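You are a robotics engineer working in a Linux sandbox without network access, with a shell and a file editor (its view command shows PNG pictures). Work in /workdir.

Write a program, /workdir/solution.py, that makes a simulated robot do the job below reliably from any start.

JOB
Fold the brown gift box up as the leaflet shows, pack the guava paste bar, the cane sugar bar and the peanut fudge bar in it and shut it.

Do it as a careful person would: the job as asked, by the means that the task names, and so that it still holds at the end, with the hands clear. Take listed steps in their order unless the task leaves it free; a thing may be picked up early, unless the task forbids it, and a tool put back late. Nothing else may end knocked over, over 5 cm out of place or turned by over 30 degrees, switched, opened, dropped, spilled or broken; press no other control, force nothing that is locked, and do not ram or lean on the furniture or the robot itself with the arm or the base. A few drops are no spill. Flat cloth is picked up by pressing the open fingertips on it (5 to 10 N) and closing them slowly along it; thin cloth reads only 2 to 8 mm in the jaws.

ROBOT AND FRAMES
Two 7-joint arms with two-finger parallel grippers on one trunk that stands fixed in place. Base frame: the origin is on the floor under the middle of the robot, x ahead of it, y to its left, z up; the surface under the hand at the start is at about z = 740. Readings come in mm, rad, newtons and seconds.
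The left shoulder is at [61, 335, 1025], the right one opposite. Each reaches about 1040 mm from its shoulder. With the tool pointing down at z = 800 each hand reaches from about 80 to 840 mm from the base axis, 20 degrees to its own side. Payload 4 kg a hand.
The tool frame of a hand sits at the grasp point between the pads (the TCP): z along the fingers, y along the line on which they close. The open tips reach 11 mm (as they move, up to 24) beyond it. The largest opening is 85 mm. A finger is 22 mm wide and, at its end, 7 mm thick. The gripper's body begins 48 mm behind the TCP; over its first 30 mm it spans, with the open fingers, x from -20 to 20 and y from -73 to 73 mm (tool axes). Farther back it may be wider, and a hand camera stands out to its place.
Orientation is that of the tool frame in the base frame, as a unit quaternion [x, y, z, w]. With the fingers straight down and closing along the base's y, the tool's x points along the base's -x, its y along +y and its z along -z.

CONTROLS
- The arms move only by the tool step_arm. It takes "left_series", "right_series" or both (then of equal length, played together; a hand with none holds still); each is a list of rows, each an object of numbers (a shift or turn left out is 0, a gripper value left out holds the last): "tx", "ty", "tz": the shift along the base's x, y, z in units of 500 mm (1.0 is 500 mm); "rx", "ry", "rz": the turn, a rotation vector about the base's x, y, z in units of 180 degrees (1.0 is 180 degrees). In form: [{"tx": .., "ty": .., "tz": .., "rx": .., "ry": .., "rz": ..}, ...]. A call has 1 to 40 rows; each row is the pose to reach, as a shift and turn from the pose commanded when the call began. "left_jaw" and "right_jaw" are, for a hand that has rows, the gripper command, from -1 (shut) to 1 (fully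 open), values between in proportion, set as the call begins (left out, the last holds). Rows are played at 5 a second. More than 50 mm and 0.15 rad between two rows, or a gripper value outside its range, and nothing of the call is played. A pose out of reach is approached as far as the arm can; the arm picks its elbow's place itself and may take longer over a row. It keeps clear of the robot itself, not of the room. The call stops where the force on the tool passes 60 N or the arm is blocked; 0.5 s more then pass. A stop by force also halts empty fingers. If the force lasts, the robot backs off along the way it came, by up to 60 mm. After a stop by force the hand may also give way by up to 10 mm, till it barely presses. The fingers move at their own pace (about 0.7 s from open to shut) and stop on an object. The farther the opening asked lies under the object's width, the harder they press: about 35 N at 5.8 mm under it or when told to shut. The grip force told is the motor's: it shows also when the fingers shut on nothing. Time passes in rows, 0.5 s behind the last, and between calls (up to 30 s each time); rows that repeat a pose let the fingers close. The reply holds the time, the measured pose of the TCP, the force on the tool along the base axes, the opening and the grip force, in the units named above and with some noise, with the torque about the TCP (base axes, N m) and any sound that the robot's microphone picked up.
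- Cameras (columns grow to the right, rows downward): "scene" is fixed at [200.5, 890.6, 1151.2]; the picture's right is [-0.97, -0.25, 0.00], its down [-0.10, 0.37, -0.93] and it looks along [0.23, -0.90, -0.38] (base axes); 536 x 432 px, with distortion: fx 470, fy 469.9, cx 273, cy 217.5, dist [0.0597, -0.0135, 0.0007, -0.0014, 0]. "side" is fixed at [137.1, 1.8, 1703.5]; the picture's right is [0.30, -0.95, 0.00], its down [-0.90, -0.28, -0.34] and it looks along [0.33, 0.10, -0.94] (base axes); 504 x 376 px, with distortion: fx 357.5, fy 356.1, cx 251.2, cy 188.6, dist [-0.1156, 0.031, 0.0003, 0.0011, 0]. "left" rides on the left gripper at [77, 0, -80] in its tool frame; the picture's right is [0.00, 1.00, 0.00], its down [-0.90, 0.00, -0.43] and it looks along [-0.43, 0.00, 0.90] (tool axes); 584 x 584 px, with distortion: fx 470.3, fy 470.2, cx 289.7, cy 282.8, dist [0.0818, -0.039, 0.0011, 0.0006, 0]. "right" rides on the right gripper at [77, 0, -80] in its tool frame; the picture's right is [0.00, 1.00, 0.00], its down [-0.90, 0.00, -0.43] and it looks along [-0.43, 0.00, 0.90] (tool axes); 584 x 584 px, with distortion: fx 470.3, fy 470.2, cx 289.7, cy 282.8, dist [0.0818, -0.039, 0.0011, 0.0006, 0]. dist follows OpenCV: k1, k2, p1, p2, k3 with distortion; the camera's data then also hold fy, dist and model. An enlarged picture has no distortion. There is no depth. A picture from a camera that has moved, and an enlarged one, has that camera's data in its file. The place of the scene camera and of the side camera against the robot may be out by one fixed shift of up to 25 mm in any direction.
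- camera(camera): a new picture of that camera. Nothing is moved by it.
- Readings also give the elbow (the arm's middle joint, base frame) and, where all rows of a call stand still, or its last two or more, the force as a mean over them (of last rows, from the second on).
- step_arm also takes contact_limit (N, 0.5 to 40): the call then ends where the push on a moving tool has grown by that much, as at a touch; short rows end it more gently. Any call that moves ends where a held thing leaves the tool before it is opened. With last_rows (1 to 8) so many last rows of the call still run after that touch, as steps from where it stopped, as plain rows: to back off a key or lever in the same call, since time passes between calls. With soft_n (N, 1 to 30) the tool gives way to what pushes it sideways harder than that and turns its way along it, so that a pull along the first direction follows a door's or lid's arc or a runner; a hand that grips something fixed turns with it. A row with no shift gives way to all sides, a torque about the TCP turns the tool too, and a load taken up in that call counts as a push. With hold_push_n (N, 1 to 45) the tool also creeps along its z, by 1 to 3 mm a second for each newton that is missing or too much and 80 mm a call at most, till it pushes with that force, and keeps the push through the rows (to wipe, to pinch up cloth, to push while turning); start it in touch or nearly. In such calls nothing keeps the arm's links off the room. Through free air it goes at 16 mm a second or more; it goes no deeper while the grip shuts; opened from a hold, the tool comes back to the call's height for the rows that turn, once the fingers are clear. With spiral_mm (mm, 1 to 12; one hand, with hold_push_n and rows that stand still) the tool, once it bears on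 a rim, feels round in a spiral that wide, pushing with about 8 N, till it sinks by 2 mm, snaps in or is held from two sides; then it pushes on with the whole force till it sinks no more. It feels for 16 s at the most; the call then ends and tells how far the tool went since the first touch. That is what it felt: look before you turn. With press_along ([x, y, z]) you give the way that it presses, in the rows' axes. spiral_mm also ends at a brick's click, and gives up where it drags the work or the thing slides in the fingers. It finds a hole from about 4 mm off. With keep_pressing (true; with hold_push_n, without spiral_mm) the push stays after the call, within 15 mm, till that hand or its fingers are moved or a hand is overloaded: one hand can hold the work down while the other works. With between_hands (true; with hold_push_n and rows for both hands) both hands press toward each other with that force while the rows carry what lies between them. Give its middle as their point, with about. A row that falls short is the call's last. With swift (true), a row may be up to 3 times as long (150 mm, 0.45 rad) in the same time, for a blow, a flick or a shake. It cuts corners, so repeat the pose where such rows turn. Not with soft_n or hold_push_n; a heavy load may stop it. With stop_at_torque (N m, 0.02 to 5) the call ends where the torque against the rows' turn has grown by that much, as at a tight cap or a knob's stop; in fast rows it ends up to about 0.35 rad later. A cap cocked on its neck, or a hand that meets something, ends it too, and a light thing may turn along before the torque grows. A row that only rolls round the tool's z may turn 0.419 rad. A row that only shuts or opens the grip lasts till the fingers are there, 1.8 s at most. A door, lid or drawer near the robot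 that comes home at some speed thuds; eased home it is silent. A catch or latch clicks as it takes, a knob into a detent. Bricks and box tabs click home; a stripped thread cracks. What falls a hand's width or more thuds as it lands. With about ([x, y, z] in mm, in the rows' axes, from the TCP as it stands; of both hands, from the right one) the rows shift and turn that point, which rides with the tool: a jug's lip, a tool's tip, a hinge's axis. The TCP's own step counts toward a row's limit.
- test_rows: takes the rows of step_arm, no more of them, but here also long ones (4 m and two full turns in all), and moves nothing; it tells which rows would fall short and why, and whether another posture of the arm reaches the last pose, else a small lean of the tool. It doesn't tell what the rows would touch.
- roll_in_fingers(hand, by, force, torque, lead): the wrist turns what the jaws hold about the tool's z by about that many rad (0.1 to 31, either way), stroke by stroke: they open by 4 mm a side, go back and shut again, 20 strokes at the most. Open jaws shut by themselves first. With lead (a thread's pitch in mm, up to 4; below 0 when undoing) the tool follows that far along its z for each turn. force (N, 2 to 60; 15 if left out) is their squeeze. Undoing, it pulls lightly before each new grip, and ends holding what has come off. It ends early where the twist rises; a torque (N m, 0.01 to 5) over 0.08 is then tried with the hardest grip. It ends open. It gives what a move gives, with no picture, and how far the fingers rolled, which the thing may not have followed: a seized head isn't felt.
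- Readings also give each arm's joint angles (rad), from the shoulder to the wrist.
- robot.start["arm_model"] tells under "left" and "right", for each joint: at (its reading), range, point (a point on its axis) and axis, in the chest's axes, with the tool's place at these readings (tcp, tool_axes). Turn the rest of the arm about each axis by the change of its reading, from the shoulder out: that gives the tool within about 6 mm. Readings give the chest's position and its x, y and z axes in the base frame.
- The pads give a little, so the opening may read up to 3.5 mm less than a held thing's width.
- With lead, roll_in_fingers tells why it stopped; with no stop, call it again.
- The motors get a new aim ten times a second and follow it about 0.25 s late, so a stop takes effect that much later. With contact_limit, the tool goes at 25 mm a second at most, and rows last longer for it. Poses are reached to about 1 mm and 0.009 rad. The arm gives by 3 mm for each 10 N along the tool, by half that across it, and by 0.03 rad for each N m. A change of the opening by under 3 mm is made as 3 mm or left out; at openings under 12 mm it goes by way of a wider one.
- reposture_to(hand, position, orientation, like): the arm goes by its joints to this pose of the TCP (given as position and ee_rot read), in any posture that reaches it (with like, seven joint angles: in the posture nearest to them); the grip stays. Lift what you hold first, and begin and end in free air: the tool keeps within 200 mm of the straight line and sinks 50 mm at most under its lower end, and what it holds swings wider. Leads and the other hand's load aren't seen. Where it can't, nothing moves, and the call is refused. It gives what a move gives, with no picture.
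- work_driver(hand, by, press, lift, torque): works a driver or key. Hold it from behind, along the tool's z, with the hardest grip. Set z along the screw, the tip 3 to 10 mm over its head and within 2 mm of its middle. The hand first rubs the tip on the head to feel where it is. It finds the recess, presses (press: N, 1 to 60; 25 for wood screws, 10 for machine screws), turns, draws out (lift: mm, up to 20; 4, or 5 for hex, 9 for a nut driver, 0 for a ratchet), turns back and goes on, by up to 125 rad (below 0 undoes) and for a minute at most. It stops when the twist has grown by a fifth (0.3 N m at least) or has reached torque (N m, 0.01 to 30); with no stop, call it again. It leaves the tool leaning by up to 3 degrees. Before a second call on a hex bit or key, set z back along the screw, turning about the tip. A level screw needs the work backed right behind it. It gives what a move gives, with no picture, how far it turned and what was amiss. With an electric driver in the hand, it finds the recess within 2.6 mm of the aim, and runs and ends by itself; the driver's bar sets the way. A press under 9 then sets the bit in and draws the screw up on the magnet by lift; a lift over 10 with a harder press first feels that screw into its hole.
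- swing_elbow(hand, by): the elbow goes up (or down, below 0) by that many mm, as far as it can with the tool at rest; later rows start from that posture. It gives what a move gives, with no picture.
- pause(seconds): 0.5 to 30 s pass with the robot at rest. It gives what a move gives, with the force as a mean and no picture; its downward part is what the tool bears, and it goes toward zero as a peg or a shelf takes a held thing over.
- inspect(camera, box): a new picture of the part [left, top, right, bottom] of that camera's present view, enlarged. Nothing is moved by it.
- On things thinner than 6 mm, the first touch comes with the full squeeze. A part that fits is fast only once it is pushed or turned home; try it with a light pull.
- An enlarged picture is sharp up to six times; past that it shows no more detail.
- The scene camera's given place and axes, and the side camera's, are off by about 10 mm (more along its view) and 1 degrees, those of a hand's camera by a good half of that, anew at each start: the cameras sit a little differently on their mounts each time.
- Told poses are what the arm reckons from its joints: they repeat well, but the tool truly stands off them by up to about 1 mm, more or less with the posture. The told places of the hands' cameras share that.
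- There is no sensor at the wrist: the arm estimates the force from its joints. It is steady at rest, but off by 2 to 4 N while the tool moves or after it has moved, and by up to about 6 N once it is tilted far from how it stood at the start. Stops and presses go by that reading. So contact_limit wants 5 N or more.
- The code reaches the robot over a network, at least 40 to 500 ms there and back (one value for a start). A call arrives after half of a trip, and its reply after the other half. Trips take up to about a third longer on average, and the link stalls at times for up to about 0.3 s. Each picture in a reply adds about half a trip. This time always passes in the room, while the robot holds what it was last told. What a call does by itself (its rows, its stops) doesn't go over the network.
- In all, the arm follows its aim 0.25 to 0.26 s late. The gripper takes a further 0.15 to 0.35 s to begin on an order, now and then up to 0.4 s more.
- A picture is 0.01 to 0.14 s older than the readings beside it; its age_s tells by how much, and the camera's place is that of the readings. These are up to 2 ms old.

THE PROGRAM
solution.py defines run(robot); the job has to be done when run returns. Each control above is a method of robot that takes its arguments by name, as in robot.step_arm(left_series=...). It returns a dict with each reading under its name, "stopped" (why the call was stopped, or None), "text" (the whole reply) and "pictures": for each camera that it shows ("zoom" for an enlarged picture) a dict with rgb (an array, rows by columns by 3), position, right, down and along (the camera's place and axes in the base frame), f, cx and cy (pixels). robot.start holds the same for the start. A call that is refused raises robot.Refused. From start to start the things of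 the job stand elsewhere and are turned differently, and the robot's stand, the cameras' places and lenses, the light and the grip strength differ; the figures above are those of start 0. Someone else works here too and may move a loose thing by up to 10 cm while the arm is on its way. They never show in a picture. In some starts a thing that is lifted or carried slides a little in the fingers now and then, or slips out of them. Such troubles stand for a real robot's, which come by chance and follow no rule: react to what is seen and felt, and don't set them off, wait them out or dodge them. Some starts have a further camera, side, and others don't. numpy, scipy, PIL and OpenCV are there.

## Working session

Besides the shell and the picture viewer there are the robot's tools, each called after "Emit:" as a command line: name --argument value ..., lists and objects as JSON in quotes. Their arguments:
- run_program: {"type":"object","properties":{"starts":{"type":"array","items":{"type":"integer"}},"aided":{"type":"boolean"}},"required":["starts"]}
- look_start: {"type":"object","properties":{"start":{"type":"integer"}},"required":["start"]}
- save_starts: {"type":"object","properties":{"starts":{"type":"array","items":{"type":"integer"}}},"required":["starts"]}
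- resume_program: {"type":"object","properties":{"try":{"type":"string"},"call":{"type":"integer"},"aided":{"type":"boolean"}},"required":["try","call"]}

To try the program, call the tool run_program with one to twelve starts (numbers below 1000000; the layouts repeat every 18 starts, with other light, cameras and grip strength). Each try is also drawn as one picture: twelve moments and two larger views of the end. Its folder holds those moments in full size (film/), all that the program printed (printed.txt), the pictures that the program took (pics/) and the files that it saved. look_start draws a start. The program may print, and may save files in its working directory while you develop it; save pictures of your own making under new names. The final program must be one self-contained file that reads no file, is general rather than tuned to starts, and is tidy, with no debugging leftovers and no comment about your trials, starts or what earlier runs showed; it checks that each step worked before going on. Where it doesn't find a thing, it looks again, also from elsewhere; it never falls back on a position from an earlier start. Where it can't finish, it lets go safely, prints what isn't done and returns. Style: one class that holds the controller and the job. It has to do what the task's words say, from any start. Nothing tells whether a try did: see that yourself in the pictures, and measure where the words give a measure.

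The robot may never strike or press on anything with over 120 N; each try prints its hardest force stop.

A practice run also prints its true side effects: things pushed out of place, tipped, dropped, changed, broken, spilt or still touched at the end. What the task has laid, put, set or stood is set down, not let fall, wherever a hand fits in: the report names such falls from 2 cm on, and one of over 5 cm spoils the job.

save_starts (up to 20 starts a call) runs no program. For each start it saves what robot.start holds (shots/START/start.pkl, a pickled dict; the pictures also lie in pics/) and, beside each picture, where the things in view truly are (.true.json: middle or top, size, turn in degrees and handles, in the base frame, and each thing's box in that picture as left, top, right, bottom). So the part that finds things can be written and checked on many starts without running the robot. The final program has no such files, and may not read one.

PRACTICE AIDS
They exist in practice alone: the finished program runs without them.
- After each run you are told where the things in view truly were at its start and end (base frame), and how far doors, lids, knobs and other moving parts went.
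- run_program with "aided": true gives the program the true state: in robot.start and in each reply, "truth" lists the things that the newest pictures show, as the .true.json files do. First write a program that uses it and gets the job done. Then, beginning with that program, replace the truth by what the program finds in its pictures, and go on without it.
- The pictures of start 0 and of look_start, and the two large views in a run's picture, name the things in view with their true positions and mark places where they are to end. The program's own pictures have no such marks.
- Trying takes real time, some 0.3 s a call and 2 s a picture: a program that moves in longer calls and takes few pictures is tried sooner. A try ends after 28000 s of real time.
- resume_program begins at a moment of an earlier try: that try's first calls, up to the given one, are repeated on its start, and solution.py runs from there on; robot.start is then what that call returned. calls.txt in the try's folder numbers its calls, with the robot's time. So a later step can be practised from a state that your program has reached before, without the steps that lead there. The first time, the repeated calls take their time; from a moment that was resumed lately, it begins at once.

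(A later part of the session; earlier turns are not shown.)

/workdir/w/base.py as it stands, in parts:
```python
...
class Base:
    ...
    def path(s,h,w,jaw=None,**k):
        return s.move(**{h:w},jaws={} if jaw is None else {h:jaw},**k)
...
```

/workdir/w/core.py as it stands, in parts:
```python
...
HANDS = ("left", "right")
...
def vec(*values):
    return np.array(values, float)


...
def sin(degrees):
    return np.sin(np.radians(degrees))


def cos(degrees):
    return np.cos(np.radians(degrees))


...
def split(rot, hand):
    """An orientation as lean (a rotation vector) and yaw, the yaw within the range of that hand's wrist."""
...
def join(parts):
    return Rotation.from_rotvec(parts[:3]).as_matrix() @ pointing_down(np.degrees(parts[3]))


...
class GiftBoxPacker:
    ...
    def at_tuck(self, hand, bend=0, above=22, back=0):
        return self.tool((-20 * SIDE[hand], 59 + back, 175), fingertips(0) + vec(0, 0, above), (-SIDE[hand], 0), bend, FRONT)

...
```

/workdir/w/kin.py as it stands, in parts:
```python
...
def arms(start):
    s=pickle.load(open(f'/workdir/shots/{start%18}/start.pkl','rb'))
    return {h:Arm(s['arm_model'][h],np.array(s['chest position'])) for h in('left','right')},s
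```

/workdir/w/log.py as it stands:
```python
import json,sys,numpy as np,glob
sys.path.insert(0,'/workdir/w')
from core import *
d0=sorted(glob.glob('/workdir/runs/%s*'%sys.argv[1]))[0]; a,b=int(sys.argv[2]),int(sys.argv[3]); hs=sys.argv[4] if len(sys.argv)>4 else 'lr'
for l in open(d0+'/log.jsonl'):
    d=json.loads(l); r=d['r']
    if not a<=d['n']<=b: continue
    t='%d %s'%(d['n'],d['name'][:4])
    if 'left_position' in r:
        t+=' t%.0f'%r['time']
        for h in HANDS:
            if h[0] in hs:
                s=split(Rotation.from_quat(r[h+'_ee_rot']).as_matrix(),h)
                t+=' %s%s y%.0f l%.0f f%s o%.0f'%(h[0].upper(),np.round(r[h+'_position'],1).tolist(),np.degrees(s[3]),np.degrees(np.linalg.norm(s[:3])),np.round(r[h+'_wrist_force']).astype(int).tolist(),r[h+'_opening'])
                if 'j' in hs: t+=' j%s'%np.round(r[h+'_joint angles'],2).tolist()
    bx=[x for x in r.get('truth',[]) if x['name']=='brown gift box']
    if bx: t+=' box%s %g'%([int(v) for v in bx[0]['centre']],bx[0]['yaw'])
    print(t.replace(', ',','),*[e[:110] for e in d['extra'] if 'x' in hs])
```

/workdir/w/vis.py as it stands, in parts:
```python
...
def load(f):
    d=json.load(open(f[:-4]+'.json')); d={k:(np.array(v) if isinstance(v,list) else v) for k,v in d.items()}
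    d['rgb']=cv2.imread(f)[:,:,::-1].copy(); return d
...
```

```bash
cd /workdir; ls runs | tail -5; cat runs/040*/printed.txt | tail -40; python3 w/log.py 040 18 60 rx
```

```text
036_start12
037_start12
038_start12
039_start12
040_start12
[7] pinched [39,-56,32] f[-1,0,-1] o2 box+0+0+0/+0 bw=90 fw=90 lfe=90 liw=92 llw=95? lwt=88? rbe=90 rfe=90 riw=91 rlw=95 row=90 rwt=89
[14] pinched [9,59,197] f[0,1,-2] o2 box+0+0+0/+0 lid=-1 tf=1
[18] held [-81,0,55] f[-2,0,11] o86 box+2+1+1/+0 low=90 lid=-0
[22] tuck [11,45,172] f[-2,0,-3] o2 box+5+2+1/+0 t1 bw=88 lid=-1 tf=102
[23] tuck [12,37,183] f[2,1,-1] o2 box+4+2+1/+0 t1 bw=90 lid=2 tf=69
[25] released [9,-16,202] f[0,3,-1] o40 box+4+2+0/+0 tf=60
[27] comb [-10,46,171] f[1,1,-2] o60 box+4+2+0/+0 lid=3 tf=75
[28] comb [-11,42,147] f[0,0,2] o60 box+4+2+0/+0 lid=6 tf=108
[29] vee [-11,39,143] f[1,1,0] o38 box+4+2+0/+0 tf=127
[30] lid [-11,9,134] f[-1,2,-2] o30 box+4+2+0/+0 bw=91 lid=25 tf=126
[31] lid [-10,0,128] f[1,2,0] o37 box+4+2+0/+0 lid=30 tf=118
[32] lid [-11,-21,99] f[0,4,2] o36 box+4+2+0/+0 lid=54 tf=116
[33] lid [-11,-26,88] f[-1,2,0] o36 box+4+2+0/+0 lid=63 tf=115
[34] lid [-11,-31,85] f[1,1,0] o36 box+4+2+0/+0 lid=68 tf=104
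[35] lid [-11,-35,79] f[-1,0,0] o39 box+4+2+0/+0 lid=76 tf=101
[36] lid [-11,-36,73] f[-2,0,5] o39 box+4+2+0/+0 lid=82 tf=97
[37] home [-11,-34,73] f[-1,0,2] o38 box+4+2+0/+0 
[38] home [-11,-33,73] f[-1,0,4] o38 box+4+2+0/+0 
[39] free [-11,-34,100] f[1,2,-3] o37 box+4+2+0/+0 
[47] end box+4+2+0/+0 
18 step t863 R[468.9,88.6,959.6] y-180 l0 f[0,1,-3] o2 box[451,31,742] 0
19 came box[451,31,742] 0 taken
20 insp box[451,31,742] 0 4.78 times; it has an f, cx and cy of its own
21 step t868 R[470.9,52.1,908.9] y-178 l99 f[-1,0,-2] o2 box[454,32,742] 0 the right upper arm leant on something, up to 55 N hardest press of base, trunk or arm so far: 55 N
22 paus t882 R[471.4,51.8,908.6] y-179 l99 f[-2,0,-3] o2 box[454,32,742] 0 the right upper arm leant on something, up to 58 N hardest press of base, trunk or arm so far: 58 N
23 step t884 R[471.3,44.5,930.7] y-180 l70 f[2,1,-1] o2 box[453,32,742] 0 the right upper arm leant on something, up to 56 N hardest press of base, trunk or arm so far: 58 N
24 step t885 R[468.7,45.7,929.8] y-180 l70 f[0,2,0] o40 box[453,32,741] 0 hardest press of base, trunk or arm so far: 58 N
25 step t886 R[468.9,-9.1,949.7] y-180 l70 f[0,3,-1] o40 box[453,32,741] 0 hardest press of base, trunk or arm so far: 58 N
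26 step t890 R[449.0,99.4,967.8] y-180 l6 f[0,0,-1] o60 box[453,32,741] 0 hardest press of base, trunk or arm so far: 58 N
27 step t892 R[449.9,82.3,934.2] y-180 l15 f[1,1,-2] o60 box[453,32,741] 0 hardest press of base, trunk or arm so far: 58 N
28 step t893 R[449.3,78.4,910.0] y-180 l15 f[0,0,2] o60 box[453,32,741] 0 hardest press of base, trunk or arm so far: 58 N
29 step t894 R[449.1,75.1,906.6] y-180 l15 f[1,1,0] o38 box[453,32,741] 0 hardest press of base, trunk or arm so far: 58 N
30 step t897 R[449.5,41.9,898.2] y-180 l8 f[-1,2,-2] o30 box[453,32,741] 0 hardest press of base, trunk or arm so far: 58 N
31 step t898 R[449.7,30.3,891.7] y-180 l1 f[1,2,0] o37 box[453,32,741] 0 hardest press of base, trunk or arm so far: 58 N stopped in row 2 (right hand): the held thing left the tool; the commanded pose is now the measured one
32 step t899 R[448.6,-1.1,861.4] y-180 l24 f[0,4,2] o36 box[453,32,741] 0 hardest press of base, trunk or arm so far: 58 N
33 step t900 R[448.9,-8.7,848.5] y-180 l32 f[-1,2,0] o36 box[453,32,741] 0 hardest press of base, trunk or arm so far: 58 N
34 step t901 R[448.6,-8.4,847.8] y-180 l18 f[1,1,0] o36 box[453,32,741] 0 hardest press of base, trunk or arm so far: 58 N
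35 step t903 R[448.6,-7.1,843.1] y-180 l5 f[-1,0,0] o39 box[453,32,741] 0 hardest press of base, trunk or arm so far: 58 N
36 step t904 R[449.0,-5.9,836.6] y-180 l0 f[-2,0,5] o39 box[453,32,741] 0 hardest press of base, trunk or arm so far: 58 N
37 step t905 R[448.9,-4.0,836.6] y-180 l1 f[-1,0,2] o38 box[453,32,741] 0 hardest press of base, trunk or arm so far: 58 N stopped in row 4 (right hand): the force on the tool changed by as much as was asked; the commanded pose now l
38 step t908 R[448.9,-3.7,836.6] y-180 l1 f[-1,0,4] o38 box[453,32,741] 0 hardest press of base, trunk or arm so far: 58 N
39 step t908 R[448.9,-4.0,863.6] y-180 l1 f[1,2,-3] o37 box[453,32,741] 0 hardest press of base, trunk or arm so far: 58 N
40 step t909 R[449.0,-3.7,863.2] y-180 l1 f[1,1,-2] o37 box[453,32,741] 0 hardest press of base, trunk or arm so far: 58 N
41 step t911 R[449.1,-3.7,1040.1] y-180 l1 f[0,1,-2] o37 box[453,32,741] 0 hardest press of base, trunk or arm so far: 58 N
42 repo t914 R[430.3,-380.4,1059.9] y-270 l0 f[0,2,-1] o37 box[453,32,741] 0 hardest press of base, trunk or arm so far: 58 N
43 step t915 R[430.4,-380.1,1059.9] y-270 l0 f[1,1,-2] o37 box[453,32,741] 0 hardest press of base, trunk or arm so far: 58 N
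44 repo t925 R[430.4,-380.1,1059.9] y-270 l0 f[0,1,-1] o37 box[453,32,741] 0 hardest press of base, trunk or arm so far: 58 N
45 paus t936 R[430.4,-380.1,1059.9] y-270 l0 f[0,1,-1] o37 box[453,32,741] 0 hardest press of base, trunk or arm so far: 58 N
46 came box[453,32,741] 0 taken
47 insp box[453,32,741] 0 4.49 times; it has an f, cx and cy of its own
```

```bash
cd /workdir; ls runs/040*/ runs/040*/pics runs/040*/film; ls start0/pics; cat shots/0/pics/*side.true.json | head -80
```

```text
runs/040_start12/:
calls.txt
film
film.png
log.jsonl
pics
printed.txt
solution.py

runs/040_start12/film:
00_814s.png
01_814s.png
02_858s.png
03_858s.png
04_858s.png
05_858s.png
06_903s.png
07_903s.png
08_903s.png
09_903s.png
10_936s.png
11_936s.png

runs/040_start12/pics:
377_side.json
377_side.png
378_zoom.json
378_zoom.png
405_side.json
405_side.png
406_zoom.json
406_zoom.png
000_left.json
000_left.png
000_right.json
000_right.png
000_scene.json
000_scene.png
000_side.json
000_side.png
{"time_s": 0.0, "things": [{"name": "brown gift box", "centre": [356.0, 31.0, 741.0], "size": [181.0, 112.0, 2.0], "yaw": -54.0, "tilt": 0, "foot_top_z": [740.0, 742.0], "box": [226, 207, 303, 266]}, {"name": "guava paste bar", "centre": [346.0, 398.0, 748.0], "size": [95.0, 40.0, 17.0], "yaw": -49.0, "tilt": 0, "foot_top_z": [740.0, 757.0], "box": [119, 188, 156, 214]}, {"name": "brown gift box inside", "top": [359.0, 33.0, 742.0], "size": [142.0, 86.0], "yaw": -54.0}, {"name": "cane sugar bar", "centre": [453.0, 420.0, 748.0], "size": [95.0, 40.0, 17.0], "yaw": 59.0, "tilt": 0, "foot_top_z": [740.0, 757.0], "box": [130, 149, 160, 181]}, {"name": "peanut fudge bar", "centre": [509.0, -203.0, 748.0], "size": [95.0, 40.0, 17.0], "yaw": 141.0, "tilt": 0, "foot_top_z": [740.0, 757.0], "box": [341, 192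, 377, 222]}, {"name": "brown gift box right wall top", "centre": [448.0, -97.0, 741.0], "moves": "turns", "axis": [-0.81, -0.58, 0.0], "pivot": [446.0, -95.0, 741.0], "now": 0.0, "shut_open": [90.0, 0.0], "box": [309, 200, 325, 236]}, {"name": "brown gift box right outer wall", "centre": [428.0, -69.0, 741.0], "moves": "turns", "axis": [-0.81, -0.58, 0.0], "pivot": [409.0, -43.0, 741.0], "now": -0.0, "shut_open": [90.0, 0.0], "box": [288, 200, 324, 244]}, {"name": "brown gift box right inner wall", "centre": [467.0, -125.0, 741.0], "handles": [[481.0, -144.0, 741.0]], "moves": "turns", "axis": [-0.81, -0.58, 0.0], "pivot": [449.0, -99.0, 741.0], "now": 0.0, "shut_open": [90.0, 0.0], "box": [310, 195, 346, 235]}, {"name": "brown gift box right back ear", "centre": [492.0, -11.0, 741.0], "handles": [[500.0, -29.0, 741.0]], "moves": "turns", "axis": [-0.81, -0.58, 0.0], "pivot": [479.0, 10.0, 741.0], "now": 0.0, "shut_open": [90.0, 0.0], "box": [279, 185, 304, 206]}, {"name": "brown gift box right front ear", "centre": [352.0, -112.0, 741.0], "handles": [[366.0, -125.0, 741.0]], "moves": "turns", "axis": [-0.81, -0.58, 0.0], "pivot": [336.0, -93.0, 741.0], "now": -0.0, "shut_open": [90.0, 0.0], "box": [302, 240, 326, 266]}, {"name": "brown gift box back wall", "centre": [428.0, 82.0, 741.0], "moves": "turns", "axis": [0.58, -0.81, 0.0], "pivot": [402.0, 63.0, 741.0], "now": -0.0, "shut_open": [90.0, 0.0], "box": [219, 187, 287, 227]}, {"name": "brown gift box right lid wing", "centre": [561.0, 46.0, 741.0], "handles": [[584.0, 33.0, 741.0]], "moves": "turns", "axis": [-0.81, -0.58, 0.0], "pivot": [546.0, 65.0, 741.0], "now": 0.0, "shut_open": [90.0, 0.0], "box": [265, 156, 290, 187]}, {"name": "brown gift box front wall", "centre": [285.0, -20.0, 741.0], "moves": "turns",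 "axis": [-0.58, 0.81, 0.0], "pivot": [311.0, -2.0, 741.0], "now": 0.0, "shut_open": [90.0, 0.0], "box": [239, 245, 310, 289]}, {"name": "brown gift box left lid wing", "centre": [437.0, 220.0, 741.0], "handles": [[432.0, 246.0, 741.0]], "moves": "turns", "axis": [0.81, 0.58, 0.0], "pivot": [450.0, 199.0, 741.0], "now": 0.0, "shut_open": [90.0, 0.0], "box": [194, 172, 222, 205]}, {"name": "brown gift box lid", "centre": [498.0, 132.0, 741.0], "moves": "turns", "axis": [0.58, -0.81, 0.0], "pivot": [454.0, 101.0, 741.0], "now": -0.0, "shut_open": [90.0, 0.0], "box": [210, 155, 277, 204]}, {"name": "brown gift box tuck flap", "centre": [566.0, 181.0, 741.0], "handles": [[584.0, 193.0, 741.0]], "moves": "turns", "axis": [0.58, -0.81, 0.0], "pivot": [543.0, 164.0, 741.0], "now": -0.0, "shut_open": [90.0, 0.0], "box": [208, 140, 263, 170]}]}
```

View /workdir/runs/040_start12/film.png

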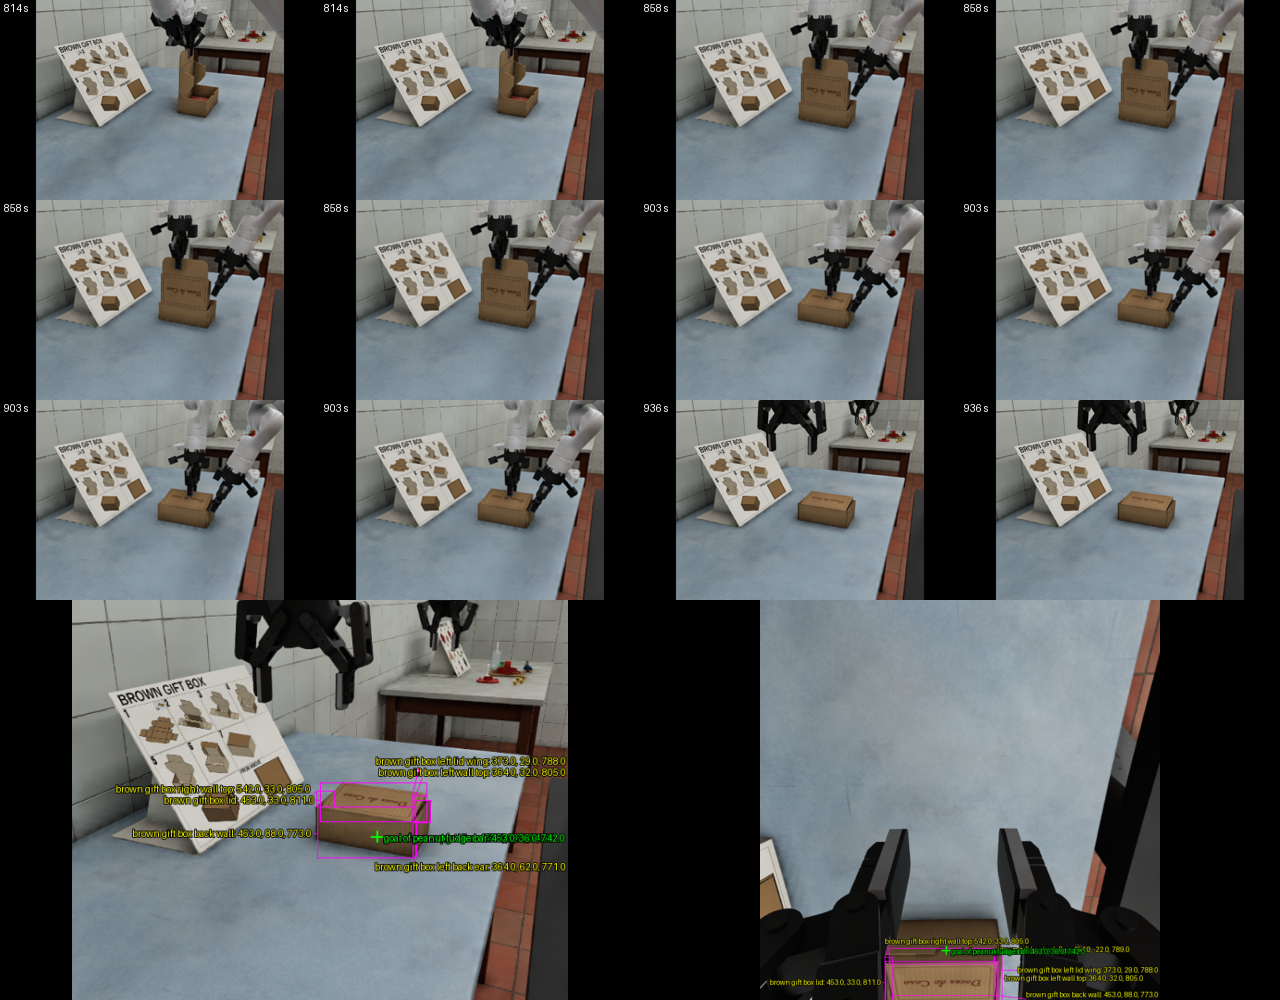

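```bash
cd /workdir; grep -l "leant on" runs/*/log.jsonl; for f in $(grep -l "leant on" runs/*/log.jsonl); do python3 - "$f" <<'E'
import json,sys
for l in open(sys.argv[1]):
    d=json.loads(l)
    e=[x for x in d['extra'] if 'leant' in x]
    if e: print(sys.argv[1][5:8],d['n'],e,d['r'].get('left_elbow'),d['r'].get('right_elbow'),d['r'].get('right_joint angles'))
E
done; cat w/kin.py; python3 - <<'E'
import json
for l in open('/workdir/runs/040_start12/log.jsonl'):
    d=json.loads(l)
    if 17<=d['n']<=34 and 'right_elbow' in d['r']: print(d['n'],d['r']['right_elbow'],d['r']['right_joint angles'])
E
```

```text
runs/040_start12/log.jsonl
040 21 ['the right upper arm leant on something, up to 55 N'] [248.0, 183.1, 1371.0] [353.1, -540.0, 807.1] [-0.59, 2.129, -1.588, 1.822, 0.473, 0.382, 0.03]
040 22 ['the right upper arm leant on something, up to 58 N'] [248.2, 181.9, 1371.1] [353.1, -540.0, 807.1] [-0.59, 2.129, -1.59, 1.819, 0.473, 0.386, 0.028]
040 23 ['the right upper arm leant on something, up to 56 N'] [248.2, 181.9, 1371.1] [410.1, -546.0, 1113.0] [-0.527, 1.375, -1.353, 1.944, 0.316, 0.182, -0.358]
import numpy as np, pickle
from scipy.spatial.transform import Rotation as Rot
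class Arm:
    def __init__(s,m,chest):
        s.q0=np.array(m['at']); s.P=np.array(m['point'])+chest; s.A=np.array(m['axis']); s.A/=np.linalg.norm(s.A,axis=1)[:,None]
        s.t=np.array(m['tcp'])+chest; s.R=np.array(m['tool_axes']).T; s.lim=np.array(m['range'])
    def fk(s,q):
        R=np.eye(3); t=np.zeros(3); P=[];A=[]
        for i in range(7):
            P.append(R@s.P[i]+t); A.append(R@s.A[i])
            Q=Rot.from_rotvec(s.A[i]*(q[i]-s.q0[i])).as_matrix()
            t=t+R@(s.P[i]-Q@s.P[i]); R=R@Q
        return R@s.t+t,R@s.R,np.array(P),np.array(A)
    def jac(s,q):
        p,R,P,A=s.fk(q); return p,R,np.vstack([np.cross(A,p-P).T/1000,A.T]),P
    def ik(s,q,pt,Rt,it=4,W=None,pull=None,gain=0):
        q=np.array(q,float); W=np.ones(7) if W is None else W
        for _ in range(it):
            p,R,J,P=s.jac(q); e=np.r_[(pt-p)/1000,Rot.from_matrix(Rt@R.T).as_rotvec()]
            Jp=(J*W).T@np.linalg.inv((J*W)@J.T+1e-6*np.eye(6))
            q=q+Jp@e
            if pull is not None: q=q+gain*(np.eye(7)-Jp@J)@(pull-q)
        return q
def arms(start):
    s=pickle.load(open(f'/workdir/shots/{start%18}/start.pkl','rb'))
    return {h:Arm(s['arm_model'][h],np.array(s['chest position'])) for h in('left','right')},s
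17 [328.1, -188.1, 1317.1] [0.508, 0.813, -0.656, 1.054, 0.461, 1.408, -1.073]
18 [328.1, -189.1, 1316.9] [0.508, 0.813, -0.656, 1.054, 0.461, 1.408, -1.073]
21 [353.1, -540.0, 807.1] [-0.59, 2.129, -1.588, 1.822, 0.473, 0.382, 0.03]
22 [353.1, -540.0, 807.1] [-0.59, 2.129, -1.59, 1.819, 0.473, 0.386, 0.028]
23 [410.1, -546.0, 1113.0] [-0.527, 1.375, -1.353, 1.944, 0.316, 0.182, -0.358]
24 [410.9, -545.0, 1113.0] [-0.524, 1.375, -1.353, 1.941, 0.312, 0.194, -0.361]
25 [375.1, -593.9, 1117.9] [-0.672, 1.361, -1.412, 1.963, 0.295, 0.319, -0.339]
26 [325.0, -153.9, 1300.0] [0.607, 0.867, -0.682, 0.93, 0.545, 1.585, -1.143]
27 [331.0, -126.9, 1274.8] [0.663, 0.942, -0.646, 0.902, 0.618, 1.663, -1.166]
28 [335.1, -129.1, 1270.9] [0.651, 0.955, -0.637, 0.962, 0.62, 1.6, -1.187]
29 [335.9, -131.0, 1271.9] [0.644, 0.951, -0.635, 0.981, 0.62, 1.588, -1.189]
30 [339.9, -192.0, 1306.9] [0.478, 0.846, -0.686, 1.243, 0.578, 1.358, -1.18]
31 [341.8, -235.1, 1322.1] [0.349, 0.796, -0.752, 1.4, 0.569, 1.178, -1.175]
32 [355.1, -367.9, 1322.7] [-0.101, 0.796, -0.935, 1.815, 0.501, 0.578, -0.972]
33 [370.1, -413.0, 1297.0] [-0.236, 0.881, -0.995, 1.901, 0.508, 0.429, -0.88]
34 [354.9, -343.0, 1325.0] [-0.017, 0.789, -0.869, 1.778, 0.539, 0.651, -1.035]
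```

```bash
cd /workdir; cat runs/038*/printed.txt | head -30; python3 - <<'E'
import json,numpy as np
for run in ('038','040'):
  last={}
  box=None
  for l in open(f'/workdir/runs/{run}_start12/log.jsonl'):
    d=json.loads(l); T={t['name']:t for t in d['r'].get('truth',[])}
    if 'brown gift box' not in T: continue
    b=T['brown gift box']; a=np.radians(b['yaw']); R=np.array([[np.cos(a),np.sin(a)],[-np.sin(a),np.cos(a)]])
    o=[]
    for n in T:
        if 'bar' in n:
            p=R@(np.array(T[n]['centre'][:2])-b['centre'][:2]); s=(round(p[0]),round(p[1]),T[n]['centre'][2],round((T[n]['yaw']-b['yaw'])%180))
            if abs(p).max()<90 and (n not in last or np.abs(np.array(s)-last[n]).max()>1.5): o.append((n[:5],s)); last[n]=np.array(s)
    if o: print(run,d['n'],d['name'],o)
E
python3 - <<'E'
import pickle
s=pickle.load(open('/workdir/shots/12/start.pkl','rb'))
print(s.keys()); m=s['arm_model']['right']; print(m)
E
```

```text
[4] pinched [39,-56,32] f[-1,0,0] o2 box+0+0+0/+0 bw=89 fw=90 lbe=90? lfe=90 liw=92 low=90? lwt=88 rbe=90 riw=91 row=90 rwt=89 tf=-2?
[13] bar 3 [-516,172,34] f[-1,-2,1] o34 box+0+0+0/+0 
[15] down [48,7,7] f[1,0,2] o35 box+0+0+0/+0 
guava paste bar [46.  1. 10.] -1.0 0
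[21] laid box-1-1+0/+0 rfe=90
[25] bar 17 [-585,90,34] f[0,0,1] o40 box+0+0+0/+0 
[27] down [-48,7,12] f[1,-1,2] o40 box+0+0+0/+0 
cane sugar bar [-47.   2.  10.] 0.0 0
[33] laid box+0+0+0/+0 
[37] bar 4 [383,186,33] f[0,1,-2] o39 box+0+0+0/+0 
[39] down [-1,7,12] f[0,0,-1] o39 box+0+0+0/+0 
peanut fudge bar [-1.  3. 10.] -1.0 0
[45] laid box+0+0+0/+0 
[48] pinched [-9,59,197] f[0,0,4] o2 box-0+1+0/+0 tf=1
[55] wing [49,43,128] f[-1,-3,0] o0 box-0+1+0/+0 rlw=158
[56] released [190,20,129] f[-4,0,-1] o0 box-0+1+0/+0 rlw=95
[65] pinched [9,59,196] f[-2,0,0] o2 box-0+1+0/+0 
[72] wing [-49,43,127] f[3,0,0] o0 box-0+1+0/+0 llw=159
[73] released [-189,21,128] f[4,1,2] o0 box-0+1+0/+0 llw=95
[79] tuck [10,39,185] f[-2,1,-1] o2 box+1+17+0/+0 bw=90 lid=7 tf=52
[82] released [9,16,243] f[0,2,-2] o40 box+1+16+0/+0 lid=2 tf=17
[84] comb [-10,51,171] f[-1,0,1] o60 box+1+16+0/+0 lid=18 tf=30
[85] comb [-11,48,149] f[-2,0,1] o60 box+1+16+0/+0 lid=28 tf=19
[86] vee [-11,40,144] f[-1,1,-1] o38 box+1+16+0/+0 lid=32 tf=17
[87] lid [-11,8,136] f[0,0,-1] o38 box+3-19+0/-2 lid=35
[88] lid [-11,-15,110] f[0,2,0] o38 box+3-22+0/-3 lid=61
[89] lid [-11,-22,99] f[-1,3,-1] o38 box+3-22+0/-3 lid=72
[90] lid [-11,-26,88] f[-1,3,-1] o38 box+3-22+0/-3 lid=82
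[91] lid [-11,-31,85] f[0,0,-1] o38 box+3-22+0/-3 lid=80
[92] lid [-12,-36,79] f[-1,0,0] o38 box+3-22+0/-3 lid=82
038 14 step_arm [('guava', (47, 1, 763.0, 90))]
038 15 step_arm [('guava', (47, 2, 752.0, 90))]
038 16 step_arm [('guava', (47, 2, 750.0, 90))]
038 26 step_arm [('cane ', (-47, 2, 763.0, 90))]
038 27 step_arm [('cane ', (-47, 2, 755.0, 90))]
038 28 step_arm [('cane ', (-47, 2, 750.0, 91))]
038 38 step_arm [('peanu', (0, 3, 763.0, 90))]
038 39 step_arm [('peanu', (-1, 3, 756.0, 90))]
038 40 step_arm [('guava', (50, 2, 750.0, 90)), ('cane ', (-51, 2, 750.0, 89)), ('peanu', (-1, 3, 750.0, 90))]
040 1 step_arm [('guava', (49, 1, 750.0, 89)), ('cane ', (-52, 3, 750.0, 88)), ('peanu', (-1, 3, 750.0, 89))]
040 15 step_arm [('guava', (54, -4, 752.0, 89)), ('cane ', (-50, -6, 751.0, 92)), ('peanu', (-2, -3, 752.0, 83))]
040 24 step_arm [('guava', (54, -3, 750.0, 89)), ('peanu', (-2, -2, 750.0, 83))]
dict_keys(['stopped', 'text', 'time', 'left_position', 'left_ee_rot', 'left_wrist_force', 'left_moment', 'left_opening', 'left_gripper_force', 'left_joint angles', 'left_elbow', 'right_position', 'right_ee_rot', 'right_wrist_force', 'right_moment', 'right_opening', 'right_gripper_force', 'right_joint angles', 'right_elbow', 'chest position', 'chest axes', 'pictures', 'arm_model'])
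{'at': [0.51191, 0.52517, -0.22358, 1.39836, 0.11798, 1.23063, 2.39686], 'range': [[-3.05433, 3.05433], [-2.19911, 2.19911], [-3.05433, 3.05433], [0.03491, 2.53073], [-3.05433, 3.05433], [-2.04204, 2.04204], [-3.05433, 3.05433]], 'point': [[60.0, -330.0, -128.4], [62.6, -334.7, 0.0], [157.7, -288.6, 182.0], [245.6, -232.1, 364.8], [385.8, -94.0, 296.0], [459.1, -26.1, 260.7], [459.0, -25.9, 93.3]], 'axis': [[0.0, 0.0, 1.0], [-0.4898, 0.8718, 0.0], [-0.4371, -0.2456, -0.8652], [-0.6448, 0.7562, 0.1111], [-0.6927, -0.6397, 0.3332], [-0.6784, 0.7347, 0.0002], [-0.0002, -0.0005, 1.0]], 'slides': [False, False, False, False, False, False, False], 'tcp': [459.0, -25.8, -48.8], 'tool_axes': [[-1.0, -0.0008, -0.0002], [-0.0008, 1.0, 0.0005], [0.0002, 0.0005, -1.0]]}
```

```bash
cd /workdir; python3 - <<'E'
import json,numpy as np
for l in open(f'/workdir/runs/040_start12/log.jsonl'):
    d=json.loads(l); T={t['name']:t for t in d['r'].get('truth',[])}
    if d['n']>22: break
    if 'brown gift box' not in T: print(d['n'],d['name'],'-'); continue
    b=T['brown gift box']; a=np.radians(b['yaw']); R=np.array([[np.cos(a),np.sin(a)],[-np.sin(a),np.cos(a)]])
    o=[]
    for n in T:
        if 'bar' in n:
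            p=R@(np.array(T[n]['centre'][:2])-b['centre'][:2]); s=(round(p[0]),round(p[1]),T[n]['centre'][2],round((T[n]['yaw']-b['yaw'])%180))
            o.append((n[:5],s))
    print(d['n'],d['name'],d['r'].get('time'),b['centre'],b['yaw'],b['tilt'],o)
E
```

```text
1 step_arm 828.1 [442.0, -89.0, 741.0] -91.0 0 [('guava', (49, 1, 750.0, 89)), ('cane ', (-52, 3, 750.0, 88)), ('peanu', (-1, 3, 750.0, 89))]
2 step_arm 829.3 [442.0, -89.0, 741.0] -91.0 0 [('guava', (49, 1, 750.0, 89)), ('cane ', (-52, 3, 750.0, 88)), ('peanu', (-1, 3, 750.0, 89))]
3 step_arm 830.4 [442.0, -89.0, 741.0] -91.0 0 [('guava', (49, 1, 750.0, 89)), ('cane ', (-52, 3, 750.0, 88)), ('peanu', (-1, 3, 750.0, 89))]
4 step_arm 831.2 [442.0, -89.0, 741.0] -91.0 0 [('guava', (49, 1, 750.0, 89)), ('cane ', (-52, 3, 750.0, 88)), ('peanu', (-1, 3, 750.0, 89))]
5 step_arm 833.1 [442.0, -89.0, 741.0] -91.0 0 [('guava', (49, 1, 750.0, 89)), ('cane ', (-52, 3, 750.0, 88)), ('peanu', (-1, 3, 750.0, 89))]
6 step_arm 834.3 [442.0, -89.0, 741.0] -91.0 0 [('guava', (49, 1, 750.0, 89)), ('cane ', (-52, 3, 750.0, 88)), ('peanu', (-1, 3, 750.0, 89))]
7 step_arm 835.6 [442.0, -89.0, 741.0] -91.0 0 [('guava', (49, 1, 750.0, 89)), ('cane ', (-52, 2, 750.0, 88)), ('peanu', (-1, 3, 750.0, 89))]
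8 step_arm 840.6 [449.0, 30.0, 741.0] 0.0 0 [('guava', (49, 1, 751.0, 90)), ('cane ', (-52, 2, 751.0, 88)), ('peanu', (-1, 3, 751.0, 90))]
9 step_arm 841.9 [449.0, 30.0, 741.0] 0.0 0 [('guava', (49, 1, 750.0, 90)), ('cane ', (-52, 2, 750.0, 88)), ('peanu', (-1, 2, 750.0, 90))]
10 step_arm 842.9 [449.0, 30.0, 741.0] 0.0 0 [('guava', (49, 1, 750.0, 90)), ('cane ', (-52, 2, 750.0, 88)), ('peanu', (-1, 2, 750.0, 90))]
11 step_arm 844.6 [449.0, 30.0, 741.0] 0.0 0 [('guava', (49, 1, 750.0, 90)), ('cane ', (-52, 2, 750.0, 88)), ('peanu', (-1, 2, 750.0, 90))]
12 step_arm 846.1 [449.0, 30.0, 741.0] 0.0 0 [('guava', (49, 1, 750.0, 90)), ('cane ', (-52, 2, 750.0, 88)), ('peanu', (-1, 2, 750.0, 90))]
13 step_arm 847.3 [449.0, 30.0, 741.0] 0.0 0 [('guava', (49, 1, 750.0, 90)), ('cane ', (-52, 2, 750.0, 88)), ('peanu', (-1, 2, 750.0, 90))]
14 step_arm 849.0 [449.0, 30.0, 741.0] 0.0 0 [('guava', (49, 1, 750.0, 90)), ('cane ', (-52, 2, 750.0, 88)), ('peanu', (-1, 2, 750.0, 90))]
15 step_arm 857.6 [450.0, 32.0, 742.0] 0.0 1 [('guava', (54, -4, 752.0, 89)), ('cane ', (-50, -6, 751.0, 92)), ('peanu', (-2, -3, 752.0, 83))]
16 step_arm 858.5 [450.0, 32.0, 742.0] 0.0 1 [('guava', (54, -4, 752.0, 89)), ('cane ', (-50, -6, 751.0, 92)), ('peanu', (-2, -3, 752.0, 83))]
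17 step_arm 861.2 [451.0, 31.0, 742.0] 0.0 0 [('guava', (53, -3, 751.0, 88)), ('cane ', (-51, -5, 751.0, 92)), ('peanu', (-3, -2, 751.0, 83))]
18 step_arm 862.7 [451.0, 31.0, 742.0] 0.0 0 [('guava', (53, -3, 751.0, 89)), ('cane ', (-51, -5, 751.0, 92)), ('peanu', (-3, -2, 751.0, 83))]
19 camera None [451.0, 31.0, 742.0] 0.0 0 [('guava', (53, -3, 751.0, 89)), ('cane ', (-51, -5, 751.0, 92)), ('peanu', (-3, -2, 751.0, 83))]
20 inspect None [451.0, 31.0, 742.0] 0.0 0 [('guava', (53, -3, 751.0, 89)), ('cane ', (-51, -5, 751.0, 92)), ('peanu', (-3, -2, 751.0, 83))]
21 step_arm 867.6 [454.0, 32.0, 742.0] 0.0 1 [('guava', (53, -3, 753.0, 89)), ('cane ', (-51, -6, 751.0, 92)), ('peanu', (-3, -2, 752.0, 83))]
22 pause 882.2 [454.0, 32.0, 742.0] 0.0 1 [('guava', (53, -3, 752.0, 89)), ('cane ', (-51, -6, 751.0, 92)), ('peanu', (-3, -2, 752.0, 83))]
```

```bash
cd /workdir; cat > w/t3.py <<'E'
import sys; sys.path.insert(0,'w')
from core import *; from kin import *
A,s=arms(12); a=A['right']
class P(GiftBoxPacker):
    def __init__(s): pass
p=P()
def sim(box,q,W=None,bends=range(0,106,5),hand='right',v=True):
    p.box=vec(*box); a=A[hand]; out=[]
    for b in bends:
        pos,R=p.at_tuck(hand,b)
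        q=a.ik(q,pos,R,it=20 if b==0 else 6,W=W); P_=a.fk(q)[2]
        out.append((b,P_[3].round().tolist(),q.round(2).tolist()))
    return out
q0=np.array([0.508, 0.813, -0.656, 1.054, 0.461, 1.408, -1.073])
for o in sim((450,30,0),q0)[::2]: print(o)
E
python3 w/t3.py
```

```text
(0, [327.0, -187.0, 1317.0], [0.51, 0.81, -0.65, 1.05, 0.46, 1.41, -1.07])
(10, [326.0, -242.0, 1339.0], [0.34, 0.74, -0.74, 1.25, 0.39, 1.17, -1.03])
(20, [326.0, -294.0, 1349.0], [0.16, 0.7, -0.83, 1.43, 0.32, 0.94, -0.95])
(30, [333.0, -344.0, 1345.0], [-0.02, 0.72, -0.94, 1.59, 0.25, 0.73, -0.83])
(40, [350.0, -397.0, 1322.0], [-0.2, 0.8, -1.07, 1.72, 0.2, 0.54, -0.7])
(50, [375.0, -451.0, 1277.0], [-0.34, 0.94, -1.19, 1.82, 0.19, 0.38, -0.58])
(60, [398.0, -503.0, 1207.0], [-0.45, 1.14, -1.28, 1.89, 0.23, 0.26, -0.46])
(70, [411.0, -543.0, 1116.0], [-0.52, 1.37, -1.35, 1.93, 0.28, 0.2, -0.34])
(80, [407.0, -567.0, 1010.0], [-0.57, 1.62, -1.42, 1.93, 0.35, 0.2, -0.22])
(90, [384.0, -568.0, 901.0], [-0.61, 1.88, -1.49, 1.9, 0.41, 0.27, -0.09])
(100, [346.0, -545.0, 803.0], [-0.61, 2.14, -1.58, 1.82, 0.44, 0.4, 0.05])
```

```bash
cd /workdir; cat > w/t3.py <<'E'
import sys; sys.path.insert(0,'w')
from core import *; from kin import *
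A,s=arms(12)
class P(GiftBoxPacker):
    def __init__(s): pass
p=P()
import json
for l in open('runs/040_start12/log.jsonl'):
    d=json.loads(l)
    if d['n']==44: QS={h:np.array(d['r'][h+'_joint angles']) for h in HANDS}
print(QS)
def follow(hand,q,poses):
    a=A[hand]; out=[]
    last=a.fk(q)[:2]
    for g in poses:
        ch=split(g[1],hand)-split(last[1],hand); sh=g[0]-last[0]
        n=int(max(np.linalg.norm(sh)/25,(np.linalg.norm(ch[:3])+abs(ch[3]))/0.08))+1
        for k in range(1,n+1):
            q=a.ik(q,last[0]+sh*k/n,join(split(last[1],hand)+ch*k/n),it=2)
        last=g; out.append((q,a.fk(q)[2]))
    return out
hand='right'
for head in (-45,-30,-15,0,15,30):
  for X,Y in ((450,-100),(450,30),(450,150),(550,-100),(550,30),(550,150)):
    p.box=vec(X,Y,head)
    o=follow(hand,QS[hand],[p.at_tuck(hand,above=150)]+[p.at_tuck(hand,b) for b in range(0,106,5)])
    Q=np.array([x[0] for x in o]); E=np.array([x[1][3] for x in o]); W=np.array([x[1][5] for x in o])
    print(head,X,Y,'elbow',E[-1].round(),'wrist',W[-1].round(),'q',Q[-1].round(1),'margin %.2f'%np.minimum(Q-A[hand].lim[:,0],A[hand].lim[:,1]-Q).min())
E
python3 w/t3.py
```

```text
{'left': array([-0.127,  0.159,  0.016,  1.641, -0.007,  1.34 , -1.422]), 'right': array([-0.19 ,  0.162, -0.059,  1.635,  0.009,  1.342, -1.443])}
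-45 450 -100 elbow [ 403. -564.  955.] wrist [ 263. -315.  823.] q [-0.6  1.7 -0.6  2.4  1.2 -1.5 -0.5] margin -0.11
-45 450 30 elbow [ 395.  -84. 1090.] wrist [ 263. -185.  823.] q [ 0.6  1.4  0.   2.3  0.2 -2.4 -1.5] margin -0.34
-45 450 150 elbow [ 129.   83. 1065.] wrist [263. -65. 823.] q [ 1.4  1.5  0.6  2.1 -0.6 -1.8 -2.3] margin -0.84
-45 550 -100 elbow [ 376. -599.  957.] wrist [ 363. -315.  823.] q [-0.7  1.7 -0.9  2.1  1.2 -1.1 -0.7] margin 0.21
-45 550 30 elbow [ 127. -232.  621.] wrist [ 363. -185.  823.] q [ 1.   2.9 -0.7 -2.1 -0.8  0.7 -0.8] margin -2.30
-45 550 150 elbow [ 479. -296. 1002.] wrist [363. -65. 823.] q [ 0.1  1.6 -4.1 -1.8  6.9  1.5 -3.8] margin -3.86
-30 450 -100 elbow [ 171. -616.  737.] wrist [ 325. -356.  823.] q [-1.2  2.3 -1.3  2.2  0.8 -0.  -0. ] margin -0.14
-30 450 30 elbow [ 471. -421. 1022.] wrist [ 325. -226.  823.] q [-0.2  1.6 -0.7  2.2  1.1 -1.5 -0.8] margin 0.15
-30 450 150 elbow [ 260.   33. 1097.] wrist [ 325. -106.  823.] q [-17.8   7.7   0.5 -16.8  -6.4  -8.4  35.6] margin -32.57
-30 550 -100 elbow [ 232. -590.  742.] wrist [ 425. -356.  823.] q [-0.9  2.3 -1.6  1.9  0.6  0.1  0.1] margin -0.12
-30 550 30 elbow [172. -86. 701.] wrist [ 425. -226.  823.] q [ 1.2  2.5 -1.4 -1.9 -1.1  1.5 -0.4] margin -2.16
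-30 550 150 elbow [ 480. -320. 1047.] wrist [ 425. -106.  823.] q [ -3.2   4.8  -3.9   8.1  -5.3 -13.8  -1. ] margin -11.81
-15 450 -100 elbow [ 222. -640.  791.] wrist [ 396. -380.  823.] q [-1.1  2.2 -1.4  2.   0.1  0.4  0.5] margin 0.02
-15 450 30 elbow [ 285. -529.  730.] wrist [ 396. -250.  823.] q [-0.7  2.4 -1.6  2.   1.   0.1 -0.2] margin -0.16
-15 450 150 elbow [202.  63. 978.] wrist [ 396. -130.  823.] q [ 1.3  1.7 -2.2 -1.9 -0.3  2.2  0.5] margin -2.12
-15 550 -100 elbow [ 289. -617.  819.] wrist [ 496. -380.  823.] q [-0.9  2.1 -1.5  1.7 -0.   0.5  0.5] margin 0.10
-15 550 30 elbow [ 323. -500.  743.] wrist [ 496. -250.  823.] q [-0.5  2.3 -1.8  1.7  0.6  0.3  0. ] margin -0.83
-15 550 150 elbow [ 244. -225.  661.] wrist [ 496. -130.  823.] q [ -12.    71.7 -107.  -114.7  -89.4  -49.3  -82.2] margin -128.89
0 450 -100 elbow [ 303. -644.  885.] wrist [ 470. -384.  823.] q [-0.9  1.9 -1.2  1.8 -0.3  0.7  0.7] margin 0.27
0 450 30 elbow [ 337. -536.  784.] wrist [ 470. -254.  823.] q [-0.6  2.2 -1.6  1.8  0.2  0.4  0.3] margin 0.00
0 450 150 elbow [233.  42. 931.] wrist [ 470. -134.  823.] q [ 1.2  1.8 -2.  -1.7 -0.4  2.3  0.3] margin -1.90
0 550 -100 elbow [ 360. -602.  909.] wrist [ 570. -384.  823.] q [-0.7  1.9 -1.3  1.4 -0.3  0.9  0.6] margin 0.27
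0 550 30 elbow [ 388. -510.  832.] wrist [ 570. -254.  823.] q [-0.5  2.1 -1.6  1.4  0.   0.7  0.4] margin -0.01
0 550 150 elbow [ 470. -262. 1092.] wrist [ 570. -134.  823.] q [ 47.3 -14.    5.9 -51.6  45.4 -30.   89.2] margin -98.15
15 450 -100 elbow [ 375. -600.  955.] wrist [ 543. -369.  823.] q [-0.7  1.8 -1.1  1.5 -0.4  1.1  0.7] margin 0.45
15 450 30 elbow [ 402. -517.  867.] wrist [ 543. -239.  823.] q [-0.5  2.  -1.4  1.5 -0.1  0.8  0.5] margin 0.23
15 450 150 elbow [ 273. -203.  685.] wrist [ 543. -119.  823.] q [-2.6 -2.5 -0.2  1.4 -1.7  4.9  2.7] margin -2.84
15 550 -100 elbow [ 416. -543.  955.] wrist [ 643. -369.  823.] q [-0.5  1.8 -1.2  1.1 -0.4  1.4  0.6] margin 0.30
15 550 30 elbow [ 441. -465.  907.] wrist [ 643. -239.  823.] q [-0.3  1.9 -1.4  1.1 -0.3  1.1  0.5] margin -0.12
15 550 150 elbow [ 414. -333.  797.] wrist [ 643. -119.  823.] q [ 0.   2.2 -2.2  1.   0.6  1.1  0.1] margin -0.04
30 450 -100 elbow [ 427. -533.  987.] wrist [ 609. -336.  823.] q [-0.5  1.7 -1.   1.3 -0.4  1.5  0.6] margin 0.49
30 450 30 elbow [ 449. -456.  927.] wrist [ 609. -206.  823.] q [-0.3  1.8 -1.3  1.2 -0.3  1.2  0.5] margin 0.32
30 450 150 elbow [318. -15. 916.] wrist [609. -86. 823.] q [ 0.9  1.8 -1.8 -1.1 -0.2  2.4  0.2] margin -1.31
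30 550 -100 elbow [ 455. -460.  959.] wrist [ 709. -336.  823.] q [-0.3  1.7 -1.1  0.8 -0.5  1.8  0.4] margin 0.29
30 550 30 elbow [ 413. -137.  902.] wrist [ 709. -206.  823.] q [ 0.5  1.9 -1.6 -0.7 -0.3  2.4  0.1] margin -1.03
30 550 150 elbow [ 423. -215.  846.] wrist [709. -86. 823.] q [ -9.2   4.3  16.1  -0.4 -14.7   8.   18.9] margin -16.03
```

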